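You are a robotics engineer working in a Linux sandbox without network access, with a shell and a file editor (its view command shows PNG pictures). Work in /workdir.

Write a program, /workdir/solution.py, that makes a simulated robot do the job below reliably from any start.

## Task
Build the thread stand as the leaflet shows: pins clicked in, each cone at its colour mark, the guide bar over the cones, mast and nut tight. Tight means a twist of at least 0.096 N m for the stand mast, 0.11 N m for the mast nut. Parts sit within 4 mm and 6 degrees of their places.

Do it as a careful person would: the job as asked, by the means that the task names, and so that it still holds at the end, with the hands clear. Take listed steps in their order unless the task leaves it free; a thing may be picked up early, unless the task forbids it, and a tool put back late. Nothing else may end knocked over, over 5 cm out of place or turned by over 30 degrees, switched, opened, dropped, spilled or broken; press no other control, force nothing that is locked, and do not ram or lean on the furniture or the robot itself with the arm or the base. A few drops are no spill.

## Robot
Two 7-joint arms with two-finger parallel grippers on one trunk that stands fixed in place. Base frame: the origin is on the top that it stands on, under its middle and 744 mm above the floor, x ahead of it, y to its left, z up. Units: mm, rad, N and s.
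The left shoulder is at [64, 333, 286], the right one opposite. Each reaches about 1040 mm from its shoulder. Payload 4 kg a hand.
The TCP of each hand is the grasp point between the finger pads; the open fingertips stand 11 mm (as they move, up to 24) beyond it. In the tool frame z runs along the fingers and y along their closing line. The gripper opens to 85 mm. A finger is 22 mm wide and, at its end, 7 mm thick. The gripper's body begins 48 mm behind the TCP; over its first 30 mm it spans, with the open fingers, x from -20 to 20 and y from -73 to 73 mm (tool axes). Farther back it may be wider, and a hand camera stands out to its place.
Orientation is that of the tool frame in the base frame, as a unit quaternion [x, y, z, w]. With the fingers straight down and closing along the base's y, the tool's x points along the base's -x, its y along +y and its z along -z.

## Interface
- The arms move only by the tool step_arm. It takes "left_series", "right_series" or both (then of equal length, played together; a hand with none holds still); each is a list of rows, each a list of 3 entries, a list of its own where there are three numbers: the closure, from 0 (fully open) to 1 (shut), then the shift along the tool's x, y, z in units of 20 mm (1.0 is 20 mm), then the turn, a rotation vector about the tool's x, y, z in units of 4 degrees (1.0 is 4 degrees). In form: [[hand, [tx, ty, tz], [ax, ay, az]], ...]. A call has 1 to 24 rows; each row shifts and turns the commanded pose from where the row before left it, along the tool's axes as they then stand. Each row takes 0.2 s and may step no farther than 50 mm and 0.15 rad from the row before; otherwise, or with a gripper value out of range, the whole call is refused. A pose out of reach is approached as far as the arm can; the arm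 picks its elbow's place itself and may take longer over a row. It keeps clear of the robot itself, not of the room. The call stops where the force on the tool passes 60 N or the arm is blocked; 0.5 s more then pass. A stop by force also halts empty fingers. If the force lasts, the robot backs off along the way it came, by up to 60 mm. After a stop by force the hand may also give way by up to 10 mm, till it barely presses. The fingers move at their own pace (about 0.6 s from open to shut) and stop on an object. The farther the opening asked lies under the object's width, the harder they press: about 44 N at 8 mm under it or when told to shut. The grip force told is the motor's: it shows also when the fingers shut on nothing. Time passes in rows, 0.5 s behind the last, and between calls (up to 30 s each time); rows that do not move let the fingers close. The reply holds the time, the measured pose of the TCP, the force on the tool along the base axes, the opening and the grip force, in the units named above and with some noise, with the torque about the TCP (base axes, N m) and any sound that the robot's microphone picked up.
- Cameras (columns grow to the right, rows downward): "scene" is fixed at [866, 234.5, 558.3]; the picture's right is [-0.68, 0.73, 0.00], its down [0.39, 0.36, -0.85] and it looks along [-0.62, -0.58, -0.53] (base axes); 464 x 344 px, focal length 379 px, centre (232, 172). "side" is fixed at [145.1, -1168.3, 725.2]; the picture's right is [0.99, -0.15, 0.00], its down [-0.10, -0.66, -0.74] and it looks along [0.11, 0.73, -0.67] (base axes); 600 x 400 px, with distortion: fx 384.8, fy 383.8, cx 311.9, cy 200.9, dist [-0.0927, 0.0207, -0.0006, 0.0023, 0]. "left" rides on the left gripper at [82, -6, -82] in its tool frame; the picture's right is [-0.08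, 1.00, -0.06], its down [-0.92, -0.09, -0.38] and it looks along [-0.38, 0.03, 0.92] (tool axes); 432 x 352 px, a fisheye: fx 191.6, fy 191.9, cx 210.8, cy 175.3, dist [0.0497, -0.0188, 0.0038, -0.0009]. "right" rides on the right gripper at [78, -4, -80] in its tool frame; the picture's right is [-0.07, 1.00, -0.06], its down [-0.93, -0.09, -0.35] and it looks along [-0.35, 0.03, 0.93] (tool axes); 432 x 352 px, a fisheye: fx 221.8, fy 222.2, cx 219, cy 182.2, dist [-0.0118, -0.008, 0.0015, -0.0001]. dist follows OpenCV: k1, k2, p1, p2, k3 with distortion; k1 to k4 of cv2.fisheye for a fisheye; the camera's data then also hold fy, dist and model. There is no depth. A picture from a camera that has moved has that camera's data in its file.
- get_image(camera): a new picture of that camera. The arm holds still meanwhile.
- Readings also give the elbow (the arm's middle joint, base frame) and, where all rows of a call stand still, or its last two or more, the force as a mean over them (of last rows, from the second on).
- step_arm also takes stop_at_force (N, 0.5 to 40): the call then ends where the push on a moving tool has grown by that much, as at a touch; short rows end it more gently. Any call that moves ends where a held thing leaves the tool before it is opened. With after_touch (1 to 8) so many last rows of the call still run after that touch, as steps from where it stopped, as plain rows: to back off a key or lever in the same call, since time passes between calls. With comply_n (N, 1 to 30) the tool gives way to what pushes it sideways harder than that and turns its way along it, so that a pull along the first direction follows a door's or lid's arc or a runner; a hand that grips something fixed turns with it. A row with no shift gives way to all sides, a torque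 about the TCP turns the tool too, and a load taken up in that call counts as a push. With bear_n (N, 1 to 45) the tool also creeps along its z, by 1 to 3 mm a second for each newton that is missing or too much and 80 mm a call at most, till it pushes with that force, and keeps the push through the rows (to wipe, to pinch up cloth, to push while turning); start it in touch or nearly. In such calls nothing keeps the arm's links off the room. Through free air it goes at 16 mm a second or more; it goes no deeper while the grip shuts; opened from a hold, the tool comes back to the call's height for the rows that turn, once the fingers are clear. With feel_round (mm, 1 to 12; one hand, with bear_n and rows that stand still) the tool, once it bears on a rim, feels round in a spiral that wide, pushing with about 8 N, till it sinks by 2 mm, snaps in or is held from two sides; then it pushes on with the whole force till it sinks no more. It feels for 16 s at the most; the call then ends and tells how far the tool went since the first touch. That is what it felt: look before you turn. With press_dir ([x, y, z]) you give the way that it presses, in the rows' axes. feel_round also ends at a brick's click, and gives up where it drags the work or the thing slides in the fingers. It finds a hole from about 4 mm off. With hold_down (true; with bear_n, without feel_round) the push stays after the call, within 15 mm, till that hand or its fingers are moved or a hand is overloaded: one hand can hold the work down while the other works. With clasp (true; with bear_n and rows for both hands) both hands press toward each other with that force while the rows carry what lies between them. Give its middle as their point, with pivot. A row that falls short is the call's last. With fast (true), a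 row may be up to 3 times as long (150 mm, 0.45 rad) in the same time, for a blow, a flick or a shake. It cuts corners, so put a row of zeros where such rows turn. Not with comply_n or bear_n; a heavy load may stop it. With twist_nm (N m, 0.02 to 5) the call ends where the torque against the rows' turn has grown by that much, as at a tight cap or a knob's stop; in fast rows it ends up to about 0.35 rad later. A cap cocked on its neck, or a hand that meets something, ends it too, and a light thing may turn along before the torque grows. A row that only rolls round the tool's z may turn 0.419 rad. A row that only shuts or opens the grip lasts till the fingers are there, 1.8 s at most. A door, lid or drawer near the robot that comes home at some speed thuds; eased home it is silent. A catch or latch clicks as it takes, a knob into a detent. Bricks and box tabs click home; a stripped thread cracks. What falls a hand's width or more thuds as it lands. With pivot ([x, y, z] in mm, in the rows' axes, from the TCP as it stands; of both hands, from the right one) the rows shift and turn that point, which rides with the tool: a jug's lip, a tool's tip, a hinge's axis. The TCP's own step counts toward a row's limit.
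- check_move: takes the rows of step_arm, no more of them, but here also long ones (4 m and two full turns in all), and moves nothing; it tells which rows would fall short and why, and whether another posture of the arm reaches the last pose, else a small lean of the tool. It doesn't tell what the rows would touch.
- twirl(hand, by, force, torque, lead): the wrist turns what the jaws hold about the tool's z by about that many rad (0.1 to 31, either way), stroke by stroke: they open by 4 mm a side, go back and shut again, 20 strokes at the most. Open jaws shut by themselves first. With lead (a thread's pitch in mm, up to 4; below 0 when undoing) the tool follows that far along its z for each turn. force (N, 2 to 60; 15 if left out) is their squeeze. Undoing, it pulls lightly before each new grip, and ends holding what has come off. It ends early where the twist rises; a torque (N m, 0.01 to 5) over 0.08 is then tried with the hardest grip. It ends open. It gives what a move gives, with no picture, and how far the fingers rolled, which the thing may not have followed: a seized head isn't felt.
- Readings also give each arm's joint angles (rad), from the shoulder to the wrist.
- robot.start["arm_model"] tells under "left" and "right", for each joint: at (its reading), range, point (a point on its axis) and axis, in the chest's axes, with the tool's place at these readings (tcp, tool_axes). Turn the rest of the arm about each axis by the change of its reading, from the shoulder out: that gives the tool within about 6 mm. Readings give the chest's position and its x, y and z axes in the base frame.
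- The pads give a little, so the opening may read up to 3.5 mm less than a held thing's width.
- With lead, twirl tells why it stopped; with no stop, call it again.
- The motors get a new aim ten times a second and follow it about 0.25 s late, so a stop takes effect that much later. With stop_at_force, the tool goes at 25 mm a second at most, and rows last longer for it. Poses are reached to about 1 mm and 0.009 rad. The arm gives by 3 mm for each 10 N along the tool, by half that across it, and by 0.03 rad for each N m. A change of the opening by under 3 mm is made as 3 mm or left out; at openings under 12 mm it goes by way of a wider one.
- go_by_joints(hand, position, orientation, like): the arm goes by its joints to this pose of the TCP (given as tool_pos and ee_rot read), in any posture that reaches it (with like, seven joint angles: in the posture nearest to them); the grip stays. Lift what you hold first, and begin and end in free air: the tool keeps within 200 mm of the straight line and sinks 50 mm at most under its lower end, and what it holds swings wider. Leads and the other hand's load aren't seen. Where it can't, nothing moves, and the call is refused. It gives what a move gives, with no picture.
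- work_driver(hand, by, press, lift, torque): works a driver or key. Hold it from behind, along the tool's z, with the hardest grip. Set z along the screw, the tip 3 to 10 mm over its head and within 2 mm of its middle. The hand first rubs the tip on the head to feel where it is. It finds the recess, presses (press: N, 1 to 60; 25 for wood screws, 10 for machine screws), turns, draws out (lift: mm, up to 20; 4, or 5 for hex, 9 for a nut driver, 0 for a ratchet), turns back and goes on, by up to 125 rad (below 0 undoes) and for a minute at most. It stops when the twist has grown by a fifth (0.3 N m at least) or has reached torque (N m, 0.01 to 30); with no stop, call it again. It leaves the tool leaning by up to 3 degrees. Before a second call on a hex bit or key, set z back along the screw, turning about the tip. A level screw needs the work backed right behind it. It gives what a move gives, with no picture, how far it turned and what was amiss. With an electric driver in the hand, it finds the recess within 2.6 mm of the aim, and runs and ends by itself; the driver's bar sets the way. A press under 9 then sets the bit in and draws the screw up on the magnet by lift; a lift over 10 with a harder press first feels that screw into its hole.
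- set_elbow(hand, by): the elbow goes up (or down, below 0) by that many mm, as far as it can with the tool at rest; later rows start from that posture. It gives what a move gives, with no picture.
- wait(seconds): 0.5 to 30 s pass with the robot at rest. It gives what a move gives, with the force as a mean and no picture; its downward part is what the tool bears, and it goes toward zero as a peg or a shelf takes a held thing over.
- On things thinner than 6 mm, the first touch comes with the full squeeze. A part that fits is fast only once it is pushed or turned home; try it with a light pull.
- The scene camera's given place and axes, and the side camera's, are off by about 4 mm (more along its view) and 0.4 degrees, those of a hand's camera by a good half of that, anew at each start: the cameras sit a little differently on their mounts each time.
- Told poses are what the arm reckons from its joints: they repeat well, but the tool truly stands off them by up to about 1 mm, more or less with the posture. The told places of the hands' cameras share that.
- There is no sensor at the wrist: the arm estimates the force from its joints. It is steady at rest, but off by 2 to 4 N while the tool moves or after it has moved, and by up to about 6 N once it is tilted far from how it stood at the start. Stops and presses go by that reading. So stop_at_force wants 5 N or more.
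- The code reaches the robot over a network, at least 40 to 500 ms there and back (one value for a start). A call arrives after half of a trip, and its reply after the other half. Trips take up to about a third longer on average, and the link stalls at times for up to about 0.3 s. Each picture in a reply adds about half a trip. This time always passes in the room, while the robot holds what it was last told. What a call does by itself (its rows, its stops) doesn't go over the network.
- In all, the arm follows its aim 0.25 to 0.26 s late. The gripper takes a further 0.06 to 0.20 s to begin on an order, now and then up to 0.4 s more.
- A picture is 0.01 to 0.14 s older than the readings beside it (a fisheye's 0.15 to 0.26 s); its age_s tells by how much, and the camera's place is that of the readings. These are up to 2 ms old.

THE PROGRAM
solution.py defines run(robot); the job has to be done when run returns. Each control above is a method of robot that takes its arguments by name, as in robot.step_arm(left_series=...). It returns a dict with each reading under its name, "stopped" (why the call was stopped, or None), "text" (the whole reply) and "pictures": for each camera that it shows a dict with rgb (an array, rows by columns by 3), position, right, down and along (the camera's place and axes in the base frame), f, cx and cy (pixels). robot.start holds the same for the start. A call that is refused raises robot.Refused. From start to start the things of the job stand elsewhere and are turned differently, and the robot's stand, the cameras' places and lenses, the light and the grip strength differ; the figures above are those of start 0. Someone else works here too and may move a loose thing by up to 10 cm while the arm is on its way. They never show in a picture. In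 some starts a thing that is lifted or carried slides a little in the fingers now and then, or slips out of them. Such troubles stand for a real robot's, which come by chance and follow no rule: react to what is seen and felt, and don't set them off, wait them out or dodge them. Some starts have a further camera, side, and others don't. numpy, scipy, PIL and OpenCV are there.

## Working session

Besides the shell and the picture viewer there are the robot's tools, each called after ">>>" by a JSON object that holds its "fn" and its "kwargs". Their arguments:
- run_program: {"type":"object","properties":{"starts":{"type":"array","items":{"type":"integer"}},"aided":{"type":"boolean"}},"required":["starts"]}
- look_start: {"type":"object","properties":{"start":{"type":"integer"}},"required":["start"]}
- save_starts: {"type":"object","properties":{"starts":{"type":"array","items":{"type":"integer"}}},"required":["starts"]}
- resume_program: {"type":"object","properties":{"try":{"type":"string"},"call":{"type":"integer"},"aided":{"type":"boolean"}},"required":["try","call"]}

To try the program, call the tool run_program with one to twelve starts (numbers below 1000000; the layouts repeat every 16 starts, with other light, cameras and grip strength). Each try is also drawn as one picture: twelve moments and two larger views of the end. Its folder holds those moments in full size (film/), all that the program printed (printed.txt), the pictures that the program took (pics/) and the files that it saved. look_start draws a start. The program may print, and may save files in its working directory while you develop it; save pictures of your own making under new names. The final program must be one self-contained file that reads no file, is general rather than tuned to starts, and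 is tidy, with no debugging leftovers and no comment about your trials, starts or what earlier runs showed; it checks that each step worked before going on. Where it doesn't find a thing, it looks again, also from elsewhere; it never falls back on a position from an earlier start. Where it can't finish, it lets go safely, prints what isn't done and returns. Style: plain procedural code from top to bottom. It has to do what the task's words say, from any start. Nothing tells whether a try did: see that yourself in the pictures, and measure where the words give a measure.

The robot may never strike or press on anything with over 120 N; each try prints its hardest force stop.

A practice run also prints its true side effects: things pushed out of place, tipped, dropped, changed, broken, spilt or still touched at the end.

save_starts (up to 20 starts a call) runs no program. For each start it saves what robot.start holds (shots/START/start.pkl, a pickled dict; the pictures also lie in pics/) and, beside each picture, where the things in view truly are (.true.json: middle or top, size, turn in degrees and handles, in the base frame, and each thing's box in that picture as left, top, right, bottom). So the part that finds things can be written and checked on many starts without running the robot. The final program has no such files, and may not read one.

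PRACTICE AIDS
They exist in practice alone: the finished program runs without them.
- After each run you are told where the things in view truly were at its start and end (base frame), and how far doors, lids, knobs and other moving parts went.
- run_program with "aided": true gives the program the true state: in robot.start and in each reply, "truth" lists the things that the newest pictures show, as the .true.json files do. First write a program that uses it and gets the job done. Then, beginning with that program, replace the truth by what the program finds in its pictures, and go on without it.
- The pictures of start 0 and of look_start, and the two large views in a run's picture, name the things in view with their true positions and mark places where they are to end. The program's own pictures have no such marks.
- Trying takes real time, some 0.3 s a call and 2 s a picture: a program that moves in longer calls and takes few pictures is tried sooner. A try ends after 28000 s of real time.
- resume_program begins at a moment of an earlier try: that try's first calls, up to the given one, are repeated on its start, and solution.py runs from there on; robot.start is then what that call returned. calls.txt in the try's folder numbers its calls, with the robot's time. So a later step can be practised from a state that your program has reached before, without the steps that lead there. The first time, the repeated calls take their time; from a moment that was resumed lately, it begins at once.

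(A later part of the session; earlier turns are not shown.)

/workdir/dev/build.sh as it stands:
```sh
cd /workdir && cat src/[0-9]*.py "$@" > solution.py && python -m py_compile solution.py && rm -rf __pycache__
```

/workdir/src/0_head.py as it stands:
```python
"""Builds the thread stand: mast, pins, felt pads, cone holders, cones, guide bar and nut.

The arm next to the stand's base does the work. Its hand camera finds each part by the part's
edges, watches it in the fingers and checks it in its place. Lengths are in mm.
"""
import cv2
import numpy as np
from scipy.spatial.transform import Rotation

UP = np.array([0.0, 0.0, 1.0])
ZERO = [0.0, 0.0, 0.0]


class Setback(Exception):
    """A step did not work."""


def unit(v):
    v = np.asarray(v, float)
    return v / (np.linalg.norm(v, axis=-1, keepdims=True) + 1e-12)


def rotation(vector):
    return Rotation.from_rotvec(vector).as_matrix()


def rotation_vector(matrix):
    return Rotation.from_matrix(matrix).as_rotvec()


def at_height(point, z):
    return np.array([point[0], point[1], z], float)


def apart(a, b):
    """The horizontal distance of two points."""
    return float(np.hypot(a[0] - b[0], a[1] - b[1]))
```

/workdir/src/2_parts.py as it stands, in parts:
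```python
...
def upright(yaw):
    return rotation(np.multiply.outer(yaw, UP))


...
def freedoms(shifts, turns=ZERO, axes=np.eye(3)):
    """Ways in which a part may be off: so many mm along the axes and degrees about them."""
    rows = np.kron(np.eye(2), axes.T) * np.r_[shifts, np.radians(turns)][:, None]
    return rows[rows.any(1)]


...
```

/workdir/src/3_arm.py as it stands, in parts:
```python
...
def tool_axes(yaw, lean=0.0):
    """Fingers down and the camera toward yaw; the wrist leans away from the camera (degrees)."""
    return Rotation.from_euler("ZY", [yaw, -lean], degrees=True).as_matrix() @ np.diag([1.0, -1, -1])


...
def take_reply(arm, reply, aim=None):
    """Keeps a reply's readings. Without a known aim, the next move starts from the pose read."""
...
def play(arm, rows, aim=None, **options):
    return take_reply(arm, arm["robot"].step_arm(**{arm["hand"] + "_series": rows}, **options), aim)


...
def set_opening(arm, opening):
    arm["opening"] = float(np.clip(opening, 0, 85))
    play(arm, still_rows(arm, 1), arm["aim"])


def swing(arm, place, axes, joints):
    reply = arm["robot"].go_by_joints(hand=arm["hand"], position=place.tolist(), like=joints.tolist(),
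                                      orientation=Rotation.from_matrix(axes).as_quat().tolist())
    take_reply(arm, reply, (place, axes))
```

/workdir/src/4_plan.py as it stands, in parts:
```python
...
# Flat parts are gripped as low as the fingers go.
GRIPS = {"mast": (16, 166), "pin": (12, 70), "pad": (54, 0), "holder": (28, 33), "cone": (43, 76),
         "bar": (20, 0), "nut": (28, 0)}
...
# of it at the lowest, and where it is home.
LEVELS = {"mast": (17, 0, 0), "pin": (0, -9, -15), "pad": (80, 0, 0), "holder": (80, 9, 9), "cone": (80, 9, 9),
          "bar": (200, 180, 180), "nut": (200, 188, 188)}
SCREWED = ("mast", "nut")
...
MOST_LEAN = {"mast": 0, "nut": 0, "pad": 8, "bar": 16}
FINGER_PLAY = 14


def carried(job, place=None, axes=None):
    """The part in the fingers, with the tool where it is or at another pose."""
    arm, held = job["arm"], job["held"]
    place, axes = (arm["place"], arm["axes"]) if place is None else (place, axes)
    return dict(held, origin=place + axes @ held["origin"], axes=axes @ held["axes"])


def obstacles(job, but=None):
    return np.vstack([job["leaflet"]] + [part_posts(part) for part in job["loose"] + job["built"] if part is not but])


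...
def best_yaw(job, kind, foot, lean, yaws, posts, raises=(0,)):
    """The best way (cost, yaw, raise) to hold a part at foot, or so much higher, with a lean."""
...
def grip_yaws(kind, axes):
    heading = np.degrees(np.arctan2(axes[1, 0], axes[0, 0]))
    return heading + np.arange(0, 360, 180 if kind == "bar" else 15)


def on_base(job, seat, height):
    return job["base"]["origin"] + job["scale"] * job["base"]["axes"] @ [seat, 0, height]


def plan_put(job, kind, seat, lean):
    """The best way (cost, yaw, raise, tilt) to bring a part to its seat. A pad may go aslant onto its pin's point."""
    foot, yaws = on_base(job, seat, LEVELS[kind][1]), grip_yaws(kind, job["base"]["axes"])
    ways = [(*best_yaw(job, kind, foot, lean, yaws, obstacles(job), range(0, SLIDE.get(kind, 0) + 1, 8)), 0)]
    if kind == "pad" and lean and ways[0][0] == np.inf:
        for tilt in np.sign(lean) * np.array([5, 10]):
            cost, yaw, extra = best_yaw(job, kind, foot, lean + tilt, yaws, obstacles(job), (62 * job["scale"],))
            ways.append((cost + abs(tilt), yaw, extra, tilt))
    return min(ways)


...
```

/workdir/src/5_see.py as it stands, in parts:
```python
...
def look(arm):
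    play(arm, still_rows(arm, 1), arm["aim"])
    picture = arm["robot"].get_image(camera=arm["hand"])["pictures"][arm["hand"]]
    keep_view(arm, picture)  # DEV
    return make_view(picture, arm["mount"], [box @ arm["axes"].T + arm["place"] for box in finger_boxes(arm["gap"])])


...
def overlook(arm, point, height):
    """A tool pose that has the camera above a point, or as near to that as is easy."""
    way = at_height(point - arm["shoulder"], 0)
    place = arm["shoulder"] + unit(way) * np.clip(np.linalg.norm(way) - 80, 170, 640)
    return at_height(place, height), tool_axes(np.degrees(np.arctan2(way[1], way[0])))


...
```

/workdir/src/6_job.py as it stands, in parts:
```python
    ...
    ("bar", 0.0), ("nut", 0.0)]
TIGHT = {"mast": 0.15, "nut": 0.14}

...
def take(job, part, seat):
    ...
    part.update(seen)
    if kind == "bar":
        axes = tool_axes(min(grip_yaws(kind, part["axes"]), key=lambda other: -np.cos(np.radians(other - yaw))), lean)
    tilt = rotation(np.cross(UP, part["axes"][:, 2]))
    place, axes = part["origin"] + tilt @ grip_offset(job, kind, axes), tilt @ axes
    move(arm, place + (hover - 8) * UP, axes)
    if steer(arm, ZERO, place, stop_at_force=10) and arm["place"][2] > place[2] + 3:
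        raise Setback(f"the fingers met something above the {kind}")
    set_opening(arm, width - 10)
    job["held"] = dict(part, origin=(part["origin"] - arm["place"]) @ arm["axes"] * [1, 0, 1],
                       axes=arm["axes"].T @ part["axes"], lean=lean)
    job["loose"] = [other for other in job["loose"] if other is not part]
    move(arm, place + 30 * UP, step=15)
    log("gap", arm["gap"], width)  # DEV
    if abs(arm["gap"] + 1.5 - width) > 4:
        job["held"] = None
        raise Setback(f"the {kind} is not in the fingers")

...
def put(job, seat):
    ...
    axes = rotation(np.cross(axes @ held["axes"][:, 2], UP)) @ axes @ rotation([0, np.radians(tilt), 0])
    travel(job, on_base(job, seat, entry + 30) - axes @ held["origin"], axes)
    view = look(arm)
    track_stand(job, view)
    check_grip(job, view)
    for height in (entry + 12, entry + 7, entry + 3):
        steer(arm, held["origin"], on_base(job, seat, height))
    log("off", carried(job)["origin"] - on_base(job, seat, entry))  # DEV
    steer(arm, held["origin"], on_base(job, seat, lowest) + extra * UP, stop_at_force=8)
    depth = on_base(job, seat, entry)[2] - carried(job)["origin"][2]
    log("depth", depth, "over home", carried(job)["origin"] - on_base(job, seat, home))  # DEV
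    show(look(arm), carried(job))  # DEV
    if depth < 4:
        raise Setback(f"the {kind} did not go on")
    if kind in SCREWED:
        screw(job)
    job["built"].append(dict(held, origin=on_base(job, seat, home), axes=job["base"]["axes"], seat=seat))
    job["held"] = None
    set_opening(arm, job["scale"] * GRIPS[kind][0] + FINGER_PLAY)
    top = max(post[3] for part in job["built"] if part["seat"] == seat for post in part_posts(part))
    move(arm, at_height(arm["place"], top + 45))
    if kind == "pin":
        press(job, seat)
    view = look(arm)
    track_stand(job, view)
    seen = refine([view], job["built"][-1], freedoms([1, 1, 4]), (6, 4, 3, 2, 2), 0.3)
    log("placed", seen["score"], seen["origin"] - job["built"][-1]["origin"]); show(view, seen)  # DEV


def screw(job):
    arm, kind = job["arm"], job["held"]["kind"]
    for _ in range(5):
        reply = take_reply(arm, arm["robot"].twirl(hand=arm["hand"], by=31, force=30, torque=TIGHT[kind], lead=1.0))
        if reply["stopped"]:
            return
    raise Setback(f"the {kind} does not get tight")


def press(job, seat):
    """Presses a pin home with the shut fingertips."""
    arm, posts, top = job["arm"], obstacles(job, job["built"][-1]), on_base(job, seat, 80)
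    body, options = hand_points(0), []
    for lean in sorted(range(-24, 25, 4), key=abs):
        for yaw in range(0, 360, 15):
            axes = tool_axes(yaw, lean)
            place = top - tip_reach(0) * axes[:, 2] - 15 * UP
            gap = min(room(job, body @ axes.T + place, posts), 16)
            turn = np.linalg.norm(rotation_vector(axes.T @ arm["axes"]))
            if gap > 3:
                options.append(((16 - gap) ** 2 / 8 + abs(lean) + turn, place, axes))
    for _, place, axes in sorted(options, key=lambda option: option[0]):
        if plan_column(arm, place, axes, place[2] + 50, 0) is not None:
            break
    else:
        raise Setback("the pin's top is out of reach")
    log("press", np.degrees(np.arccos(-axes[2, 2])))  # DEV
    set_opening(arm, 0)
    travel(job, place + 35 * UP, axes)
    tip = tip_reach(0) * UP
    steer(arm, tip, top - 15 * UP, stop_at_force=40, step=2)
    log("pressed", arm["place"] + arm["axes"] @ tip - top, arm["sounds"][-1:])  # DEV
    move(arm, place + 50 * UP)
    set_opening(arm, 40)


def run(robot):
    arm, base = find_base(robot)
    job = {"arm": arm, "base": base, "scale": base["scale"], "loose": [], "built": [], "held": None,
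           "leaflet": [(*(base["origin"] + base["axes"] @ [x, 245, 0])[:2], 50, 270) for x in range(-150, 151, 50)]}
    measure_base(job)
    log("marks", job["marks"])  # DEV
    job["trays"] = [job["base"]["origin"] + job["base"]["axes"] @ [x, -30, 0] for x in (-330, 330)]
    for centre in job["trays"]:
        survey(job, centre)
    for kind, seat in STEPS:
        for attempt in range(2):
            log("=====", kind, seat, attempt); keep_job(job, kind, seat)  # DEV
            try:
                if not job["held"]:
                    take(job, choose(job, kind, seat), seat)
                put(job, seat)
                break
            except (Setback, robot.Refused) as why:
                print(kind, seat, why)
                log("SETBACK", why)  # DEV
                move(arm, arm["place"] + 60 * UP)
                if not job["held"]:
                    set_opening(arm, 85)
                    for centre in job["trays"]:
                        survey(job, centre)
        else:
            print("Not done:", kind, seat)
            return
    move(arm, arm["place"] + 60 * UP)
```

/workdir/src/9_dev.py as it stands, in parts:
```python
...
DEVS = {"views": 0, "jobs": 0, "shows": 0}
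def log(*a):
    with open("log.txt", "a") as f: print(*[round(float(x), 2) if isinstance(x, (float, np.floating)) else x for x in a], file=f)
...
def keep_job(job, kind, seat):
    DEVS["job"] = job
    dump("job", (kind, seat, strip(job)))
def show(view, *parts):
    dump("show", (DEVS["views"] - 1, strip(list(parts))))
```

```bash
cd /workdir
python - <<'E'
s=open('src/4_plan.py').read()
s=s.replace('"mast": (16, 166)','"mast": (16, 169)').replace('"mast": (17, 0, 0)','"mast": (17, 5, 0)').replace('"nut": (200, 188, 188)','"nut": (200, 192, 188)')
s=s.replace('''    ways = [(*best_yaw(job, kind, foot, lean, yaws, obstacles(job), range''','''    if kind in SCREWED:
        yaws = [heading(foot - job["arm"]["shoulder"]) + STROKE / 2]
    posts = obstacles(job)[obstacles(job)[:, 3] > foot[2]]
    ways = [(*best_yaw(job, kind, foot, lean, yaws, posts, range''').replace("lean + tilt, yaws, obstacles(job),","lean + tilt, yaws, posts,")
s=s.replace('''    heading = np.degrees(np.arctan2(axes[1, 0], axes[0, 0]))
    return heading + np''','''    return heading(axes[:, 0]) + np''').replace("FINGER_PLAY = 14","FINGER_PLAY = 14\nSTROKE = 200")
open('src/4_plan.py','w').write(s)
s=open('src/0_head.py').read()
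s+='''

def heading(direction):
    return np.degrees(np.arctan2(direction[1], direction[0]))
'''
open('src/0_head.py','w').write(s)
s=open('src/5_see.py').read()
s=s.replace("tool_axes(np.degrees(np.arctan2(way[1], way[0])))","tool_axes(heading(way))")
open('src/5_see.py','w').write(s)
s=open('src/6_job.py').read()
a=s.index('def screw(job)');b=s.index('def press(')
s=s[:a]+'''def roll(arm, degrees, sink, **options):
    """Rolls the tool about its z, clockwise from above, while it sinks. Tells whether a twist stopped it."""
    count = int(abs(degrees) / 20) + 1
    place, axes = arm["aim"]
    rows = [[1 - arm["opening"] / 85, [0, 0, sink / count / 20], [0, 0, degrees / count / 4]]] * count
    return play(arm, rows, (place + sink * axes[:, 2], axes @ upright(np.radians(degrees))), **options)["stopped"]


def screw(job):
    """Turns the part in the fingers down its thread, stroke by stroke, and tightens it."""
    arm, kind = job["arm"], job["held"]["kind"]
    width = job["scale"] * GRIPS[kind][0]
    place, axes, joints = arm["place"], tool_axes(heading(arm["axes"][:, 0])), arm["joints"]
    for stroke in range(16):
        if roll(arm, STROKE, PITCH * STROKE / 360, twist_nm=0.06):
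            set_opening(arm, width + 9)
            roll(arm, STROKE / 2 - (heading(axes[:, 0]) - heading(arm["axes"][:, 0]) + 80) % 360 + 80, 0)
            for torque in TIGHT[kind]:
                reply = take_reply(arm, arm["robot"].twirl(hand=arm["hand"], by=0.7, force=40, torque=torque))
                if "twist" in str(reply["stopped"]):
                    return
        set_opening(arm, width + 9)
        roll(arm, 80 - (heading(axes[:, 0]) - heading(arm["axes"][:, 0]) + 80) % 360, 0)
        swing(arm, place - min(0.4 * stroke, 2.5) * UP, axes, joints)
        set_opening(arm, width - 6)
    raise Setback(f"the {kind} does not get tight")


'''+s[b:]
s=s.replace('TIGHT = {"mast": 0.15, "nut": 0.14}','TIGHT = {"mast": (0.17, 0.14, 0.115), "nut": (0.14, 0.125)}\nPITCH = 1.2')
s=s.replace('''    set_opening(arm, width - 10)
    job["held"]''','''    if kind == "pad":
        set_opening(arm, width + 3)
    set_opening(arm, width - (6 if kind == "pad" else 10))
    job["held"]''')
s=s.replace("on_base(job, seat, lowest) + extra * UP, stop_at_force=8)","on_base(job, seat, home if kind in SCREWED else lowest) + extra * UP, stop_at_force=8)")
s=s.replace("range(2):\n            log(","range(3):\n            log(")
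s=s.replace('''    show(look(arm), carried(job))  # DEV
''','')
s=s.replace('''freedoms([1, 1, 4]), (6''','''freedoms([1, 1, 4], [0, 0, 3 * (kind == "bar")]), (6''')
open('src/6_job.py','w').write(s)
s=open('src/9_dev.py').read()
s=s.replace('''    DEVS["job"] = job
''','''    DEVS["job"] = job
    log("  wall", round(__import__("os").path.getmtime("log.txt")) % 100000)
''')
open('src/9_dev.py','w').write(s)
E
sh dev/build.sh
```

```text
(no output)
```

>>> {"fn": "run_program", "kwargs": {"starts": [0,2,4,5,6,8,10,11,12,13,14,15]}}

```text
start 0: the program ran to its end; ended at 1109 s after 665 calls; force stops 0; side effects: none; picture: runs/013_start0/film.png
truly, at the start (base frame, mm): thread stand base middle [198.0, -378.0, 15.0], turned 79.0 degrees; felt pad middle [210.0, -756.0, 9.0], turned -97.0 degrees; cone holder middle [113.0, -791.0, 25.0], turned -56.0 degrees; blue thread cone middle [389.0, -156.0, 53.0], turned 165.0 degrees; felt pad middle [221.0, -670.0, 9.0], turned -97.0 degrees; cone holder middle [123.0, -735.0, 25.0], turned 39.0 degrees; white thread cone middle [397.0, -74.0, 53.0], turned 42.0 degrees; felt pad middle [292.0, -767.0, 9.0], turned -97.0 degrees; cone holder middle [148.0, -660.0, 25.0], turned -100.0 degrees; red thread cone middle [323.0, -15.0, 53.0], turned 61.0 degrees; felt pad middle [303.0, -681.0, 9.0], turned -97.0 degrees; cone holder middle [132.0, -599.0, 25.0], turned 152.0 degrees; yellow thread cone middle [305.0, -147.0, 53.0], turned -117.0 degrees; thread guide bar middle [333.0, 40.0, 16.0], turned 171.0 degrees; spool pin middle [68.0, -787.0, 51.0], turned 146.0 degrees; spool pin middle [76.0, -726.0, 51.0], turned 17.0 degrees
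truly, at the end (base frame, mm): thread stand base middle [198.0, -378.0, 15.0], turned 79.0 degrees; felt pad middle [208.0, -329.0, 23.0], turned 1.0 degrees; cone holder middle [174.0, -499.0, 47.0], turned -26.0 degrees; blue thread cone middle [360.0, -375.0, 44.0], turned 132.0 degrees; felt pad middle [189.0, -427.0, 23.0], turned -91.0 degrees; cone holder middle [208.0, -329.0, 47.0], turned 162.0 degrees; white thread cone middle [189.0, -426.0, 75.0], turned -59.0 degrees; felt pad middle [223.0, -258.0, 23.0], turned -33.0 degrees; cone holder middle [188.0, -426.0, 47.0], turned -79.0 degrees; red thread cone middle [208.0, -329.0, 75.0], turned 50.0 degrees; felt pad middle [175.0, -499.0, 23.0], turned -94.0 degrees; cone holder middle [222.0, -257.0, 47.0], turned -113.0 degrees; yellow thread cone middle [305.0, -147.0, 53.0], turned -117.0 degrees; thread guide bar middle [333.0, 40.0, 16.0], turned 171.0 degrees; spool pin middle [222.0, -257.0, 49.0], turned -90.0 degrees; spool pin middle [208.0, -329.0, 49.0], turned 125.0 degrees
cone -128.0 the cone slipped from the fingers
cone -128.0 no cone is in sight
cone -128.0 no cone is in sight
Not done: cone -128.0

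start 2: the program ran to its end; ended at 817 s after 416 calls; force stops 0; side effects: none; picture: runs/013_start2/film.png
truly, at the start (base frame, mm): thread stand base middle [187.0, -379.0, 12.0], turned 85.0 degrees; felt pad middle [224.0, -755.0, 6.0], turned -97.0 degrees; cone holder middle [169.0, -802.0, 22.0], turned -99.0 degrees; blue thread cone middle [325.0, -149.0, 50.0], turned -99.0 degrees; felt pad middle [235.0, -669.0, 6.0], turned -97.0 degrees; cone holder middle [145.0, -738.0, 22.0], turned 75.0 degrees; white thread cone middle [252.0, -46.0, 50.0], turned -53.0 degrees; felt pad middle [306.0, -765.0, 6.0], turned -97.0 degrees; cone holder middle [160.0, -662.0, 22.0], turned 12.0 degrees; red thread cone middle [319.0, -51.0, 50.0], turned -175.0 degrees; felt pad middle [317.0, -679.0, 6.0], turned -97.0 degrees; cone holder middle [142.0, -615.0, 22.0], turned 103.0 degrees; yellow thread cone middle [247.0, -121.0, 50.0], turned 164.0 degrees; thread guide bar middle [265.0, 44.0, 14.0], turned -8.0 degrees; spool pin middle [110.0, -792.0, 48.0], turned -118.0 degrees; spool pin middle [111.0, -724.0, 48.0], turned 146.0 degrees
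truly, at the end (base frame, mm): thread stand base middle [187.0, -379.0, 12.0], turned 85.0 degrees; felt pad middle [224.0, -755.0, 6.0], turned -97.0 degrees; cone holder middle [169.0, -802.0, 22.0], turned -99.0 degrees; blue thread cone middle [325.0, -149.0, 50.0], turned -99.0 degrees; felt pad middle [235.0, -669.0, 6.0], turned -97.0 degrees; cone holder middle [145.0, -738.0, 22.0], turned 75.0 degrees; white thread cone middle [252.0, -46.0, 50.0], turned -53.0 degrees; felt pad middle [306.0, -765.0, 6.0], turned -97.0 degrees; cone holder middle [160.0, -662.0, 22.0], turned 12.0 degrees; red thread cone middle [319.0, -51.0, 50.0], turned -175.0 degrees; felt pad middle [317.0, -679.0, 6.0], turned -97.0 degrees; cone holder middle [142.0, -615.0, 22.0], turned 103.0 degrees; yellow thread cone middle [247.0, -121.0, 50.0], turned 164.0 degrees; thread guide bar middle [265.0, 44.0, 14.0], turned -8.0 degrees; spool pin middle [177.0, -502.0, 46.0], turned -78.0 degrees; spool pin middle [321.0, -387.0, -1.0], turned 174.0 degrees
pin 128.0 the pin slipped from the fingers
pin 128.0 no pin is in sight
pin 128.0 no pin is in sight
Not done: pin 128.0

start 4: the program ran to its end; ended at 1793 s after 1030 calls; force stops 0; side effects: none; picture: runs/013_start4/film.png
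truly, at the start (base frame, mm): thread stand base middle [197.0, 309.0, 16.0], turned 98.0 degrees; felt pad middle [289.0, -53.0, 11.0], turned -80.0 degrees; cone holder middle [254.0, -105.0, 26.0], turned -92.0 degrees; blue thread cone middle [272.0, 536.0, 53.0], turned -169.0 degrees; felt pad middle [274.0, 30.0, 11.0], turned -80.0 degrees; cone holder middle [236.0, -37.0, 26.0], turned 111.0 degrees; white thread cone middle [205.0, 621.0, 53.0], turned -174.0 degrees; felt pad middle [368.0, -39.0, 11.0], turned -80.0 degrees; cone holder middle [212.0, 17.0, 26.0], turned 28.0 degrees; red thread cone middle [282.0, 601.0, 53.0], turned -21.0 degrees; felt pad middle [353.0, 44.0, 11.0], turned -80.0 degrees; cone holder middle [210.0, 63.0, 26.0], turned -86.0 degrees; yellow thread cone middle [212.0, 552.0, 53.0], turned -140.0 degrees; thread guide bar middle [191.0, 696.0, 18.0], turned -4.0 degrees; spool pin middle [167.0, -124.0, 51.0], turned -143.0 degrees; spool pin middle [156.0, -65.0, 51.0], turned 30.0 degrees
truly, at the end (base frame, mm): thread stand base middle [197.0, 308.0, 16.0], turned 98.0 degrees; felt pad middle [190.0, 356.0, 24.0], turned -20.0 degrees; cone holder middle [190.0, 356.0, 48.0], turned 25.0 degrees; blue thread cone middle [214.0, 190.0, 75.0], turned 140.0 degrees; felt pad middle [205.0, 261.0, 24.0], turned -84.0 degrees; cone holder middle [204.0, 261.0, 48.0], turned 134.0 degrees; white thread cone middle [205.0, 261.0, 75.0], turned 60.0 degrees; felt pad middle [215.0, 190.0, 24.0], turned -71.0 degrees; cone holder middle [215.0, 190.0, 48.0], turned 67.0 degrees; red thread cone middle [190.0, 355.0, 75.0], turned 2.0 degrees; felt pad middle [180.0, 427.0, 24.0], turned 5.0 degrees; cone holder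 middle [179.0, 427.0, 48.0], turned 15.0 degrees; yellow thread cone middle [179.0, 427.0, 75.0], turned -162.0 degrees; thread guide bar middle [198.0, 309.0, 192.0], turned -81.0 degrees; spool pin middle [180.0, 427.0, 49.0], turned -30.0 degrees; spool pin middle [215.0, 190.0, 49.0], turned 68.0 degrees
pad -52.0 the pad is not in the fingers
pad -52.0 the pad is not in the fingers
pad 52.0 the pad is not in the fingers
pad 52.0 the pad is not in the fingers
nut 0.0 the nut does not get tight
nut 0.0 the nut slipped from the fingers
nut 0.0 no nut is in sight
Not done: nut 0.0

start 5: the program ran to its end; ended at 1462 s after 749 calls; force stops 0; side effects: none; picture: runs/013_start5/film.png
truly, at the start (base frame, mm): thread stand base middle [200.0, -376.0, 11.0], turned 80.0 degrees; felt pad middle [172.0, -735.0, 5.0], turned -103.0 degrees; cone holder middle [83.0, -754.0, 21.0], turned 179.0 degrees; blue thread cone middle [295.0, -118.0, 49.0], turned 78.0 degrees; felt pad middle [192.0, -649.0, 5.0], turned -103.0 degrees; cone holder middle [103.0, -714.0, 21.0], turned -93.0 degrees; white thread cone middle [313.0, -8.0, 49.0], turned 96.0 degrees; felt pad middle [254.0, -754.0, 5.0], turned -103.0 degrees; cone holder middle [127.0, -632.0, 21.0], turned -59.0 degrees; red thread cone middle [408.0, -39.0, 49.0], turned 13.0 degrees; felt pad middle [274.0, -668.0, 5.0], turned -103.0 degrees; cone holder middle [121.0, -579.0, 21.0], turned 179.0 degrees; yellow thread cone middle [375.0, -125.0, 49.0], turned -47.0 degrees; thread guide bar middle [342.0, 49.0, 12.0], turned 159.0 degrees; spool pin middle [6.0, -742.0, 47.0], turned 179.0 degrees; spool pin middle [62.0, -685.0, 47.0], turned 147.0 degrees
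truly, at the end (base frame, mm): thread stand base middle [200.0, -376.0, 11.0], turned 80.0 degrees; felt pad middle [209.0, -326.0, 19.0], turned -9.0 degrees; cone holder middle [209.0, -327.0, 44.0], turned -40.0 degrees; blue thread cone middle [179.0, -500.0, 72.0], turned -21.0 degrees; felt pad middle [191.0, -427.0, 19.0], turned -96.0 degrees; cone holder middle [179.0, -500.0, 44.0], turned -59.0 degrees; white thread cone middle [190.0, -425.0, 72.0], turned -3.0 degrees; felt pad middle [222.0, -253.0, 19.0], turned -32.0 degrees; cone holder middle [192.0, -426.0, 44.0], turned -38.0 degrees; red thread cone middle [208.0, -327.0, 72.0], turned 3.0 degrees; felt pad middle [179.0, -500.0, 19.0], turned -98.0 degrees; cone holder middle [222.0, -253.0, 44.0], turned -92.0 degrees; yellow thread cone middle [222.0, -253.0, 72.0], turned -56.0 degrees; thread guide bar middle [201.0, -376.0, 195.0], turned 80.0 degrees; spool pin middle [222.0, -253.0, 45.0], turned -57.0 degrees; spool pin middle [192.0, -427.0, 45.0], turned -178.0 degrees

start 6: the program ran to its end; ended at 1275 s after 772 calls; force stops 0; side effects: none; picture: runs/013_start6/film.png
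truly, at the start (base frame, mm): thread stand base middle [222.0, 341.0, 10.0], turned 100.0 degrees; felt pad middle [311.0, -3.0, 4.0], turned -78.0 degrees; cone holder middle [264.0, -43.0, 20.0], turned 11.0 degrees; blue thread cone middle [303.0, 633.0, 47.0], turned 46.0 degrees; felt pad middle [293.0, 80.0, 4.0], turned -78.0 degrees; cone holder middle [222.0, -19.0, 20.0], turned -145.0 degrees; white thread cone middle [188.0, 710.0, 47.0], turned -64.0 degrees; felt pad middle [390.0, 14.0, 4.0], turned -78.0 degrees; cone holder middle [214.0, 63.0, 20.0], turned -28.0 degrees; red thread cone middle [287.0, 696.0, 47.0], turned 101.0 degrees; felt pad middle [372.0, 97.0, 4.0], turned -78.0 degrees; cone holder middle [228.0, 128.0, 20.0], turned -175.0 degrees; yellow thread cone middle [210.0, 617.0, 47.0], turned 110.0 degrees; thread guide bar middle [167.0, 768.0, 11.0], turned -169.0 degrees; spool pin middle [210.0, -72.0, 45.0], turned -53.0 degrees; spool pin middle [157.0, -16.0, 45.0], turned -149.0 degrees
truly, at the end (base frame, mm): thread stand base middle [222.0, 341.0, 10.0], turned 100.0 degrees; felt pad middle [244.0, 223.0, 18.0], turned 174.0 degrees; cone holder middle [230.0, 293.0, 41.0], turned 35.0 degrees; blue thread cone middle [243.0, 223.0, 69.0], turned -33.0 degrees; felt pad middle [231.0, 293.0, 18.0], turned -64.0 degrees; cone holder middle [243.0, 223.0, 41.0], turned -120.0 degrees; white thread cone middle [230.0, 294.0, 69.0], turned -174.0 degrees; felt pad middle [200.0, 460.0, 18.0], turned -2.0 degrees; cone holder middle [213.0, 389.0, 41.0], turned 86.0 degrees; red thread cone middle [213.0, 388.0, 69.0], turned 96.0 degrees; felt pad middle [213.0, 389.0, 18.0], turned 9.0 degrees; cone holder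 middle [199.0, 459.0, 41.0], turned -90.0 degrees; yellow thread cone middle [199.0, 459.0, 69.0], turned 105.0 degrees; thread guide bar middle [222.0, 341.0, 186.0], turned 100.0 degrees; spool pin middle [200.0, 459.0, 43.0], turned 62.0 degrees; spool pin middle [213.0, 389.0, 43.0], turned -34.0 degrees
pad -52.0 the pad is not in the fingers

start 8: the program ran to its end; ended at 992 s after 712 calls; force stops 0; side effects: none; picture: runs/013_start8/film.png
truly, at the start (base frame, mm): thread stand base middle [214.0, 307.0, 17.0], turned 102.0 degrees; felt pad middle [340.0, -28.0, 11.0], turned -78.0 degrees; cone holder middle [260.0, -95.0, 27.0], turned -52.0 degrees; blue thread cone middle [263.0, 695.0, 56.0], turned 101.0 degrees; felt pad middle [322.0, 59.0, 11.0], turned -78.0 degrees; cone holder middle [233.0, -31.0, 27.0], turned -83.0 degrees; white thread cone middle [203.0, 530.0, 56.0], turned 44.0 degrees; felt pad middle [422.0, -11.0, 11.0], turned -78.0 degrees; cone holder middle [243.0, 20.0, 27.0], turned 80.0 degrees; red thread cone middle [166.0, 650.0, 56.0], turned 95.0 degrees; felt pad middle [405.0, 76.0, 11.0], turned -78.0 degrees; cone holder middle [230.0, 75.0, 27.0], turned -21.0 degrees; yellow thread cone middle [272.0, 587.0, 56.0], turned 48.0 degrees; thread guide bar middle [143.0, 713.0, 19.0], turned 19.0 degrees; spool pin middle [213.0, -105.0, 53.0], turned -132.0 degrees; spool pin middle [201.0, -43.0, 53.0], turned -62.0 degrees
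truly, at the end (base frame, mm): thread stand base middle [214.0, 307.0, 17.0], turned 102.0 degrees; felt pad middle [226.0, 257.0, 25.0], turned -81.0 degrees; cone holder middle [226.0, 257.0, 50.0], turned -22.0 degrees; blue thread cone middle [240.0, 185.0, 70.0], turned 8.0 degrees; felt pad middle [203.0, 357.0, 25.0], turned -44.0 degrees; cone holder middle [187.0, 430.0, 50.0], turned 20.0 degrees; white thread cone middle [224.0, 258.0, 79.0], turned -48.0 degrees; felt pad middle [188.0, 430.0, 25.0], turned -6.0 degrees; cone holder middle [204.0, 356.0, 50.0], turned -133.0 degrees; red thread cone middle [204.0, 356.0, 79.0], turned 77.0 degrees; felt pad middle [413.0, 69.0, 11.0], turned -135.0 degrees; cone holder middle [241.0, 184.0, 41.0], turned 3.0 degrees; yellow thread cone middle [187.0, 429.0, 79.0], turned 45.0 degrees; thread guide bar middle [214.0, 307.0, 201.0], turned -77.0 degrees; spool pin middle [203.0, 357.0, 52.0], turned -15.0 degrees; spool pin middle [225.0, 257.0, 52.0], turned -19.0 degrees
nut 0.0 no grip suits the nut
nut 0.0 no grip suits the nut
nut 0.0 no grip suits the nut
Not done: nut 0.0

start 10: the program ran to its end; ended at 1130 s after 745 calls; force stops 0; side effects: none; picture: runs/013_start10/film.png
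truly, at the start (base frame, mm): thread stand base middle [207.0, -474.0, 15.0], turned 92.0 degrees; felt pad middle [241.0, -817.0, 10.0], turned -89.0 degrees; cone holder middle [159.0, -881.0, 25.0], turned 89.0 degrees; blue thread cone middle [290.0, -92.0, 52.0], turned -159.0 degrees; felt pad middle [240.0, -733.0, 10.0], turned -89.0 degrees; cone holder middle [165.0, -814.0, 25.0], turned 6.0 degrees; white thread cone middle [221.0, -183.0, 52.0], turned 89.0 degrees; felt pad middle [321.0, -815.0, 10.0], turned -89.0 degrees; cone holder middle [174.0, -755.0, 25.0], turned 41.0 degrees; red thread cone middle [320.0, -182.0, 52.0], turned 53.0 degrees; felt pad middle [319.0, -732.0, 10.0], turned -89.0 degrees; cone holder middle [187.0, -688.0, 25.0], turned -86.0 degrees; yellow thread cone middle [229.0, -96.0, 52.0], turned 163.0 degrees; thread guide bar middle [230.0, -35.0, 16.0], turned 11.0 degrees; spool pin middle [111.0, -866.0, 49.0], turned 57.0 degrees; spool pin middle [110.0, -807.0, 49.0], turned 143.0 degrees
truly, at the end (base frame, mm): thread stand base middle [207.0, -474.0, 15.0], turned 92.0 degrees; felt pad middle [397.0, -451.0, 1.0], turned 65.0 degrees; cone holder middle [203.0, -356.0, 46.0], turned 159.0 degrees; blue thread cone middle [211.0, -592.0, 73.0], turned 104.0 degrees; felt pad middle [203.0, -356.0, 22.0], turned -74.0 degrees; cone holder middle [205.0, -426.0, 38.0], turned 124.0 degrees; white thread cone middle [208.0, -522.0, 73.0], turned -45.0 degrees; felt pad middle [210.0, -592.0, 22.0], turned -87.0 degrees; cone holder middle [208.0, -522.0, 46.0], turned 69.0 degrees; red thread cone middle [204.0, -427.0, 65.0], turned 75.0 degrees; felt pad middle [208.0, -523.0, 22.0], turned -73.0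 degrees; cone holder middle [211.0, -592.0, 46.0], turned -70.0 degrees; yellow thread cone middle [204.0, -356.0, 73.0], turned 135.0 degrees; thread guide bar middle [207.0, -474.0, 189.0], turned -89.0 degrees; spool pin middle [210.0, -593.0, 48.0], turned 87.0 degrees; spool pin middle [206.0, -426.0, 47.0], turned -98.0 degrees
cone -128.0 the cone slipped from the fingers
nut 0.0 no grip suits the nut
nut 0.0 no grip suits the nut
nut 0.0 no grip suits the nut
Not done: nut 0.0

start 11: the program ran to its end; ended at 1370 s after 751 calls; force stops 0; side effects: none; picture: runs/013_start11/film.png
truly, at the start (base frame, mm): thread stand base middle [217.0, -393.0, 15.0], turned 85.0 degrees; felt pad middle [246.0, -750.0, 9.0], turned -92.0 degrees; cone holder middle [148.0, -779.0, 25.0], turned -16.0 degrees; blue thread cone middle [382.0, -90.0, 53.0], turned 135.0 degrees; felt pad middle [249.0, -663.0, 9.0], turned -92.0 degrees; cone holder middle [188.0, -745.0, 25.0], turned -113.0 degrees; white thread cone middle [376.0, -19.0, 53.0], turned 150.0 degrees; felt pad middle [330.0, -753.0, 9.0], turned -92.0 degrees; cone holder middle [150.0, -684.0, 25.0], turned -130.0 degrees; red thread cone middle [275.0, -138.0, 53.0], turned 150.0 degrees; felt pad middle [332.0, -666.0, 9.0], turned -92.0 degrees; cone holder middle [198.0, -600.0, 25.0], turned 76.0 degrees; yellow thread cone middle [277.0, -16.0, 53.0], turned -106.0 degrees; thread guide bar middle [271.0, 47.0, 16.0], turned -3.0 degrees; spool pin middle [108.0, -796.0, 51.0], turned 131.0 degrees; spool pin middle [109.0, -734.0, 51.0], turned -57.0 degrees
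truly, at the end (base frame, mm): thread stand base middle [217.0, -393.0, 15.0], turned 85.0 degrees; felt pad middle [213.0, -444.0, 23.0], turned -97.0 degrees; cone holder middle [221.0, -343.0, 47.0], turned 100.0 degrees; blue thread cone middle [206.0, -517.0, 75.0], turned 55.0 degrees; felt pad middle [222.0, -344.0, 23.0], turned -8.0 degrees; cone holder middle [213.0, -443.0, 47.0], turned -59.0 degrees; white thread cone middle [213.0, -442.0, 75.0], turned 56.0 degrees; felt pad middle [229.0, -270.0, 23.0], turned -14.0 degrees; cone holder middle [206.0, -516.0, 47.0], turned -110.0 degrees; red thread cone middle [222.0, -344.0, 75.0], turned 145.0 degrees; felt pad middle [206.0, -517.0, 23.0], turned -97.0 degrees; cone holder middle [228.0, -270.0, 47.0], turned 160.0 degrees; yellow thread cone middle [228.0, -270.0, 75.0], turned -141.0 degrees; thread guide bar middle [217.0, -393.0, 197.0], turned -99.0 degrees; spool pin middle [228.0, -270.0, 49.0], turned -113.0 degrees; spool pin middle [206.0, -517.0, 49.0], turned -17.0 degrees

start 12: the program ran to its end; ended at 1574 s after 835 calls; force stops 0; side effects: stand blue on the floor; picture: runs/013_start12/film.png
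truly, at the start (base frame, mm): thread stand base middle [198.0, 324.0, 13.0], turned 103.0 degrees; felt pad middle [295.0, -32.0, 7.0], turned -82.0 degrees; cone holder middle [219.0, -83.0, 23.0], turned 80.0 degrees; blue thread cone middle [222.0, 594.0, 51.0], turned 63.0 degrees; felt pad middle [284.0, 54.0, 7.0], turned -82.0 degrees; cone holder middle [240.0, -33.0, 23.0], turned -175.0 degrees; white thread cone middle [300.0, 718.0, 51.0], turned -94.0 degrees; felt pad middle [378.0, -21.0, 7.0], turned -82.0 degrees; cone holder middle [231.0, 33.0, 23.0], turned 95.0 degrees; red thread cone middle [201.0, 691.0, 51.0], turned -119.0 degrees; felt pad middle [366.0, 66.0, 7.0], turned -82.0 degrees; cone holder middle [181.0, 89.0, 23.0], turned -171.0 degrees; yellow thread cone middle [291.0, 596.0, 51.0], turned -7.0 degrees; thread guide bar middle [186.0, 778.0, 14.0], turned 12.0 degrees; spool pin middle [166.0, -100.0, 49.0], turned -158.0 degrees; spool pin middle [157.0, -39.0, 49.0], turned -139.0 degrees
truly, at the end (base frame, mm): thread stand base middle [197.0, 322.0, 13.0], turned 103.0 degrees; felt pad middle [205.0, 186.0, 26.0], turned -44.0 degrees; cone holder middle [186.0, 372.0, 45.0], turned -30.0 degrees; blue thread cone middle [551.0, 42.0, -725.0], turned -118.0 degrees; felt pad middle [209.0, 273.0, 30.0], turned -101.0 degrees; cone holder middle [267.0, 144.0, 12.0], turned 153.0 degrees; white thread cone middle [213.0, 276.0, 82.0], turned 176.0 degrees; felt pad middle [187.0, 372.0, 20.0], turned -14.0 degrees; cone holder middle [209.0, 274.0, 56.0], turned 121.0 degrees; red thread cone middle [187.0, 372.0, 73.0], turned -134.0 degrees; felt pad middle [170.0, 443.0, 20.0], turned 5.0 degrees; cone holder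 middle [170.0, 444.0, 45.0], turned -69.0 degrees; yellow thread cone middle [170.0, 444.0, 73.0], turned -9.0 degrees; thread guide bar middle [198.0, 323.0, 195.0], turned -77.0 degrees; spool pin middle [170.0, 444.0, 47.0], turned -39.0 degrees; spool pin middle [209.0, 274.0, 47.0], turned -96.0 degrees
nut 0.0 the nut is not in the fingers
nut 0.0 the nut did not go on
nut 0.0 the nut does not get tight
Not done: nut 0.0

start 13: the program ran to its end; ended at 715 s after 440 calls; force stops 0; side effects: none; picture: runs/013_start13/film.png
truly, at the start (base frame, mm): thread stand base middle [183.0, -395.0, 12.0], turned 86.0 degrees; felt pad middle [296.0, -749.0, 6.0], turned -94.0 degrees; cone holder middle [238.0, -774.0, 22.0], turned -69.0 degrees; blue thread cone middle [279.0, -136.0, 49.0], turned -78.0 degrees; felt pad middle [301.0, -664.0, 6.0], turned -94.0 degrees; cone holder middle [243.0, -723.0, 22.0], turned 2.0 degrees; white thread cone middle [289.0, -51.0, 49.0], turned 113.0 degrees; felt pad middle [377.0, -755.0, 6.0], turned -94.0 degrees; cone holder middle [209.0, -672.0, 22.0], turned 33.0 degrees; red thread cone middle [350.0, -145.0, 49.0], turned -77.0 degrees; felt pad middle [383.0, -670.0, 6.0], turned -94.0 degrees; cone holder middle [241.0, -623.0, 22.0], turned -45.0 degrees; yellow thread cone middle [380.0, -85.0, 49.0], turned 27.0 degrees; thread guide bar middle [292.0, 37.0, 13.0], turned -15.0 degrees; spool pin middle [178.0, -792.0, 47.0], turned -24.0 degrees; spool pin middle [162.0, -728.0, 47.0], turned -62.0 degrees
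truly, at the end (base frame, mm): thread stand base middle [183.0, -395.0, 12.0], turned 86.0 degrees; felt pad middle [294.0, -750.0, 6.0], turned -94.0 degrees; cone holder middle [236.0, -774.0, 22.0], turned -69.0 degrees; blue thread cone middle [279.0, -136.0, 49.0], turned -78.0 degrees; felt pad middle [290.0, -671.0, 6.0], turned -106.0 degrees; cone holder middle [241.0, -724.0, 22.0], turned 2.0 degrees; white thread cone middle [289.0, -51.0, 49.0], turned 113.0 degrees; felt pad middle [375.0, -755.0, 6.0], turned -94.0 degrees; cone holder middle [207.0, -672.0, 22.0], turned 33.0 degrees; red thread cone middle [350.0, -145.0, 49.0], turned -77.0 degrees; felt pad middle [381.0, -670.0, 6.0], turned -94.0 degrees; cone holder middle [239.0, -623.0, 22.0], turned -45.0 degrees; yellow thread cone middle [380.0, -85.0, 49.0], turned 27.0 degrees; thread guide bar middle [292.0, 37.0, 13.0], turned -15.0 degrees; spool pin middle [175.0, -516.0, 45.0], turned -14.0 degrees; spool pin middle [180.0, -444.0, 45.0], turned -36.0 degrees
pad -52.0 the pad is not in the fingers
pad -52.0 the pad is not in the fingers
pad -52.0 the pad is not in the fingers
Not done: pad -52.0

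start 14: the program ran to its end; ended at 1857 s after 942 calls; force stops 1, the hardest at 60 N; side effects: none; picture: runs/013_start14/film.png
truly, at the start (base frame, mm): thread stand base middle [208.0, -412.0, 12.0], turned 78.0 degrees; felt pad middle [223.0, -781.0, 6.0], turned -93.0 degrees; cone holder middle [157.0, -822.0, 23.0], turned 169.0 degrees; blue thread cone middle [281.0, -152.0, 52.0], turned 132.0 degrees; felt pad middle [228.0, -692.0, 6.0], turned -93.0 degrees; cone holder middle [152.0, -752.0, 23.0], turned -48.0 degrees; white thread cone middle [277.0, -62.0, 52.0], turned -60.0 degrees; felt pad middle [309.0, -786.0, 6.0], turned -93.0 degrees; cone holder middle [131.0, -683.0, 23.0], turned 142.0 degrees; red thread cone middle [352.0, -91.0, 52.0], turned -132.0 degrees; felt pad middle [314.0, -696.0, 6.0], turned -93.0 degrees; cone holder middle [165.0, -633.0, 23.0], turned 102.0 degrees; yellow thread cone middle [366.0, -156.0, 52.0], turned -63.0 degrees; thread guide bar middle [291.0, 16.0, 14.0], turned 170.0 degrees; spool pin middle [79.0, -825.0, 49.0], turned 175.0 degrees; spool pin middle [82.0, -761.0, 49.0], turned -43.0 degrees
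truly, at the end (base frame, mm): thread stand base middle [208.0, -413.0, 12.0], turned 78.0 degrees; felt pad middle [219.0, -362.0, 20.0], turned -34.0 degrees; cone holder middle [218.0, -361.0, 46.0], turned -79.0 degrees; blue thread cone middle [182.0, -539.0, 75.0], turned 31.0 degrees; felt pad middle [199.0, -464.0, 20.0], turned -93.0 degrees; cone holder middle [198.0, -464.0, 46.0], turned -34.0 degrees; white thread cone middle [198.0, -463.0, 75.0], turned -146.0 degrees; felt pad middle [235.0, -287.0, 20.0], turned -29.0 degrees; cone holder middle [182.0, -539.0, 46.0], turned 156.0 degrees; red thread cone middle [218.0, -362.0, 75.0], turned -158.0 degrees; felt pad middle [183.0, -538.0, 20.0], turned -90.0 degrees; cone holder middle [233.0, -287.0, 46.0], turned -175.0 degrees; yellow thread cone middle [233.0, -287.0, 75.0], turned -74.0 degrees; thread guide bar middle [209.0, -412.0, 200.0], turned 79.0 degrees; spool pin middle [234.0, -287.0, 47.0], turned -77.0 degrees; spool pin middle [219.0, -362.0, 47.0], turned 80.0 degrees
holder 52.0 the holder is not where it was
cone -52.0 the cone slipped from the fingers
nut 0.0 the nut is not in the fingers
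nut 0.0 the nut does not get tight
nut 0.0 the nut did not go on
Not done: nut 0.0

start 15: the program ran to its end; ended at 725 s after 426 calls; force stops 0; side effects: none; picture: runs/013_start15/film.png
truly, at the start (base frame, mm): thread stand base middle [168.0, -394.0, 12.0], turned 87.0 degrees; felt pad middle [273.0, -773.0, 6.0], turned -83.0 degrees; cone holder middle [187.0, -827.0, 22.0], turned 21.0 degrees; blue thread cone middle [344.0, -34.0, 49.0], turned 35.0 degrees; felt pad middle [263.0, -688.0, 6.0], turned -83.0 degrees; cone holder middle [201.0, -757.0, 22.0], turned 20.0 degrees; white thread cone middle [263.0, -71.0, 49.0], turned -34.0 degrees; felt pad middle [354.0, -763.0, 6.0], turned -83.0 degrees; cone holder middle [170.0, -723.0, 22.0], turned 131.0 degrees; red thread cone middle [268.0, -144.0, 49.0], turned 136.0 degrees; felt pad middle [344.0, -678.0, 6.0], turned -83.0 degrees; cone holder middle [175.0, -642.0, 22.0], turned 116.0 degrees; yellow thread cone middle [336.0, -137.0, 49.0], turned 85.0 degrees; thread guide bar middle [251.0, 33.0, 13.0], turned 7.0 degrees; spool pin middle [145.0, -837.0, 47.0], turned -21.0 degrees; spool pin middle [138.0, -776.0, 47.0], turned 64.0 degrees
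truly, at the end (base frame, mm): thread stand base middle [168.0, -394.0, 12.0], turned 87.0 degrees; felt pad middle [273.0, -773.0, 6.0], turned -83.0 degrees; cone holder middle [187.0, -827.0, 22.0], turned 21.0 degrees; blue thread cone middle [344.0, -34.0, 49.0], turned 35.0 degrees; felt pad middle [166.0, -444.0, 19.0], turned -84.0 degrees; cone holder middle [201.0, -757.0, 22.0], turned 20.0 degrees; white thread cone middle [263.0, -71.0, 49.0], turned -34.0 degrees; felt pad middle [354.0, -763.0, 6.0], turned -83.0 degrees; cone holder middle [170.0, -723.0, 22.0], turned 131.0 degrees; red thread cone middle [268.0, -144.0, 49.0], turned 136.0 degrees; felt pad middle [344.0, -678.0, 6.0], turned -83.0 degrees; cone holder middle [175.0, -642.0, 22.0], turned 116.0 degrees; yellow thread cone middle [336.0, -137.0, 49.0], turned 85.0 degrees; thread guide bar middle [251.0, 33.0, 13.0], turned 7.0 degrees; spool pin middle [163.0, -516.0, 45.0], turned 7.0 degrees; spool pin middle [166.0, -444.0, 45.0], turned 91.0 degrees
pad 52.0 no grip suits the pad
pad 52.0 no grip suits the pad
pad 52.0 no grip suits the pad
Not done: pad 52.0
```

```bash
cd /workdir
for n in 0 2 10 14 12 8; do echo "== $n"; grep -n -i 'left the tool\|heard: [^s]\|SETBACK' runs/013_start$n/log.txt | sed 's/ q \[[^]]*\]//; s/head pan, tilt: \[[^]]*\]//; s/the commanded pose.*//; s/F \[[^]]*\]//; s/  */ /g' | cut -c1-140 | uniq -f1 | head -7; done; grep wall runs/013_start5/log.txt | awk '{printf "%d ", $2-p; p=$2}'; for d in runs/013*; do echo -n " ${d##*start}:" $(stat -c %y $d/log.txt | cut -c12-16); done
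```

```text
== 0
823: . 967.4 r [353.7, -383.7, 186.0] g 31.2 0.1 heard: thud stopped (right hand): the held thing left the tool; 
829:SETBACK the cone slipped from the fingers
887:SETBACK no cone is in sight
== 2
418: . 662.9 r [316.2, -435.1, 142.9] g 0.0 33.9 stopped (right hand): the held thing left the tool; 
423:SETBACK the pin slipped from the fingers
481:SETBACK no pin is in sight
== 10
459: . 585.9 r [306.6, -680.0, 277.3] g 44.0 0.0 stopped (right hand): the held thing left the tool; 
798: . 872.5 r [350.9, -178.1, 154.0] g 29.9 0.0 stopped (right hand): the held thing left the tool; 
804:SETBACK the cone slipped from the fingers
977:SETBACK no grip suits the nut
== 14
491: . 809.3 r [199.2, -465.1, 89.6] g 47.9 0.0 stops so far: 1, the hardest at 60 N stopped in row 2 (right hand): the held thing left the 
662:SETBACK the holder is not where it was
851: . 1154.0 r [277.9, -61.3, 285.5] g 33.2 0.0 heard: thud stops so far: 1, the hardest at 60 N stopped in row 6 (right hand): the held th
858:SETBACK the cone slipped from the fingers
1119: . 1420.7 r [170.6, -27.4, 56.7] g 18.5 0.1 stops so far: 1, the hardest at 60 N stopped in row 3 (right hand): the held thing left the
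1121:SETBACK the nut is not in the fingers
1330:SETBACK the nut does not get tight
== 12
849: . 1019.0 l [222.2, 205.1, 167.5] g 56.1 0.0 heard: thud
944: . 1093.8 l [106.8, 659.0, 56.9] g 17.2 0.0 stopped in row 2 (left hand): the held thing left the tool; 
946:SETBACK the nut is not in the fingers
1035:SETBACK the nut did not go on
1182:SETBACK the nut does not get tight
1183: . 1573.8 l [197.1, 323.9, 285.6] g 20.5 0.1 stopped in row 2 (left hand): the held thing left the tool; 
== 8
509: . 585.3 l [405.3, 75.8, 82.3] g 47.6 0.2 stopped in row 1 (left hand): the held thing left the tool; 
912:SETBACK no grip suits the nut
61321 352 64 74 79 81 89 78 61 65 59 74 55 46 47 55 53 49 54  0: 11:40 10: 11:41 11: 12:40 12: 13:29 13: 11:31 14: 12:39 15: 11:30 2: 11:30 4: 13:17 5: 12:20 6: 12:36 8: 11:37
```

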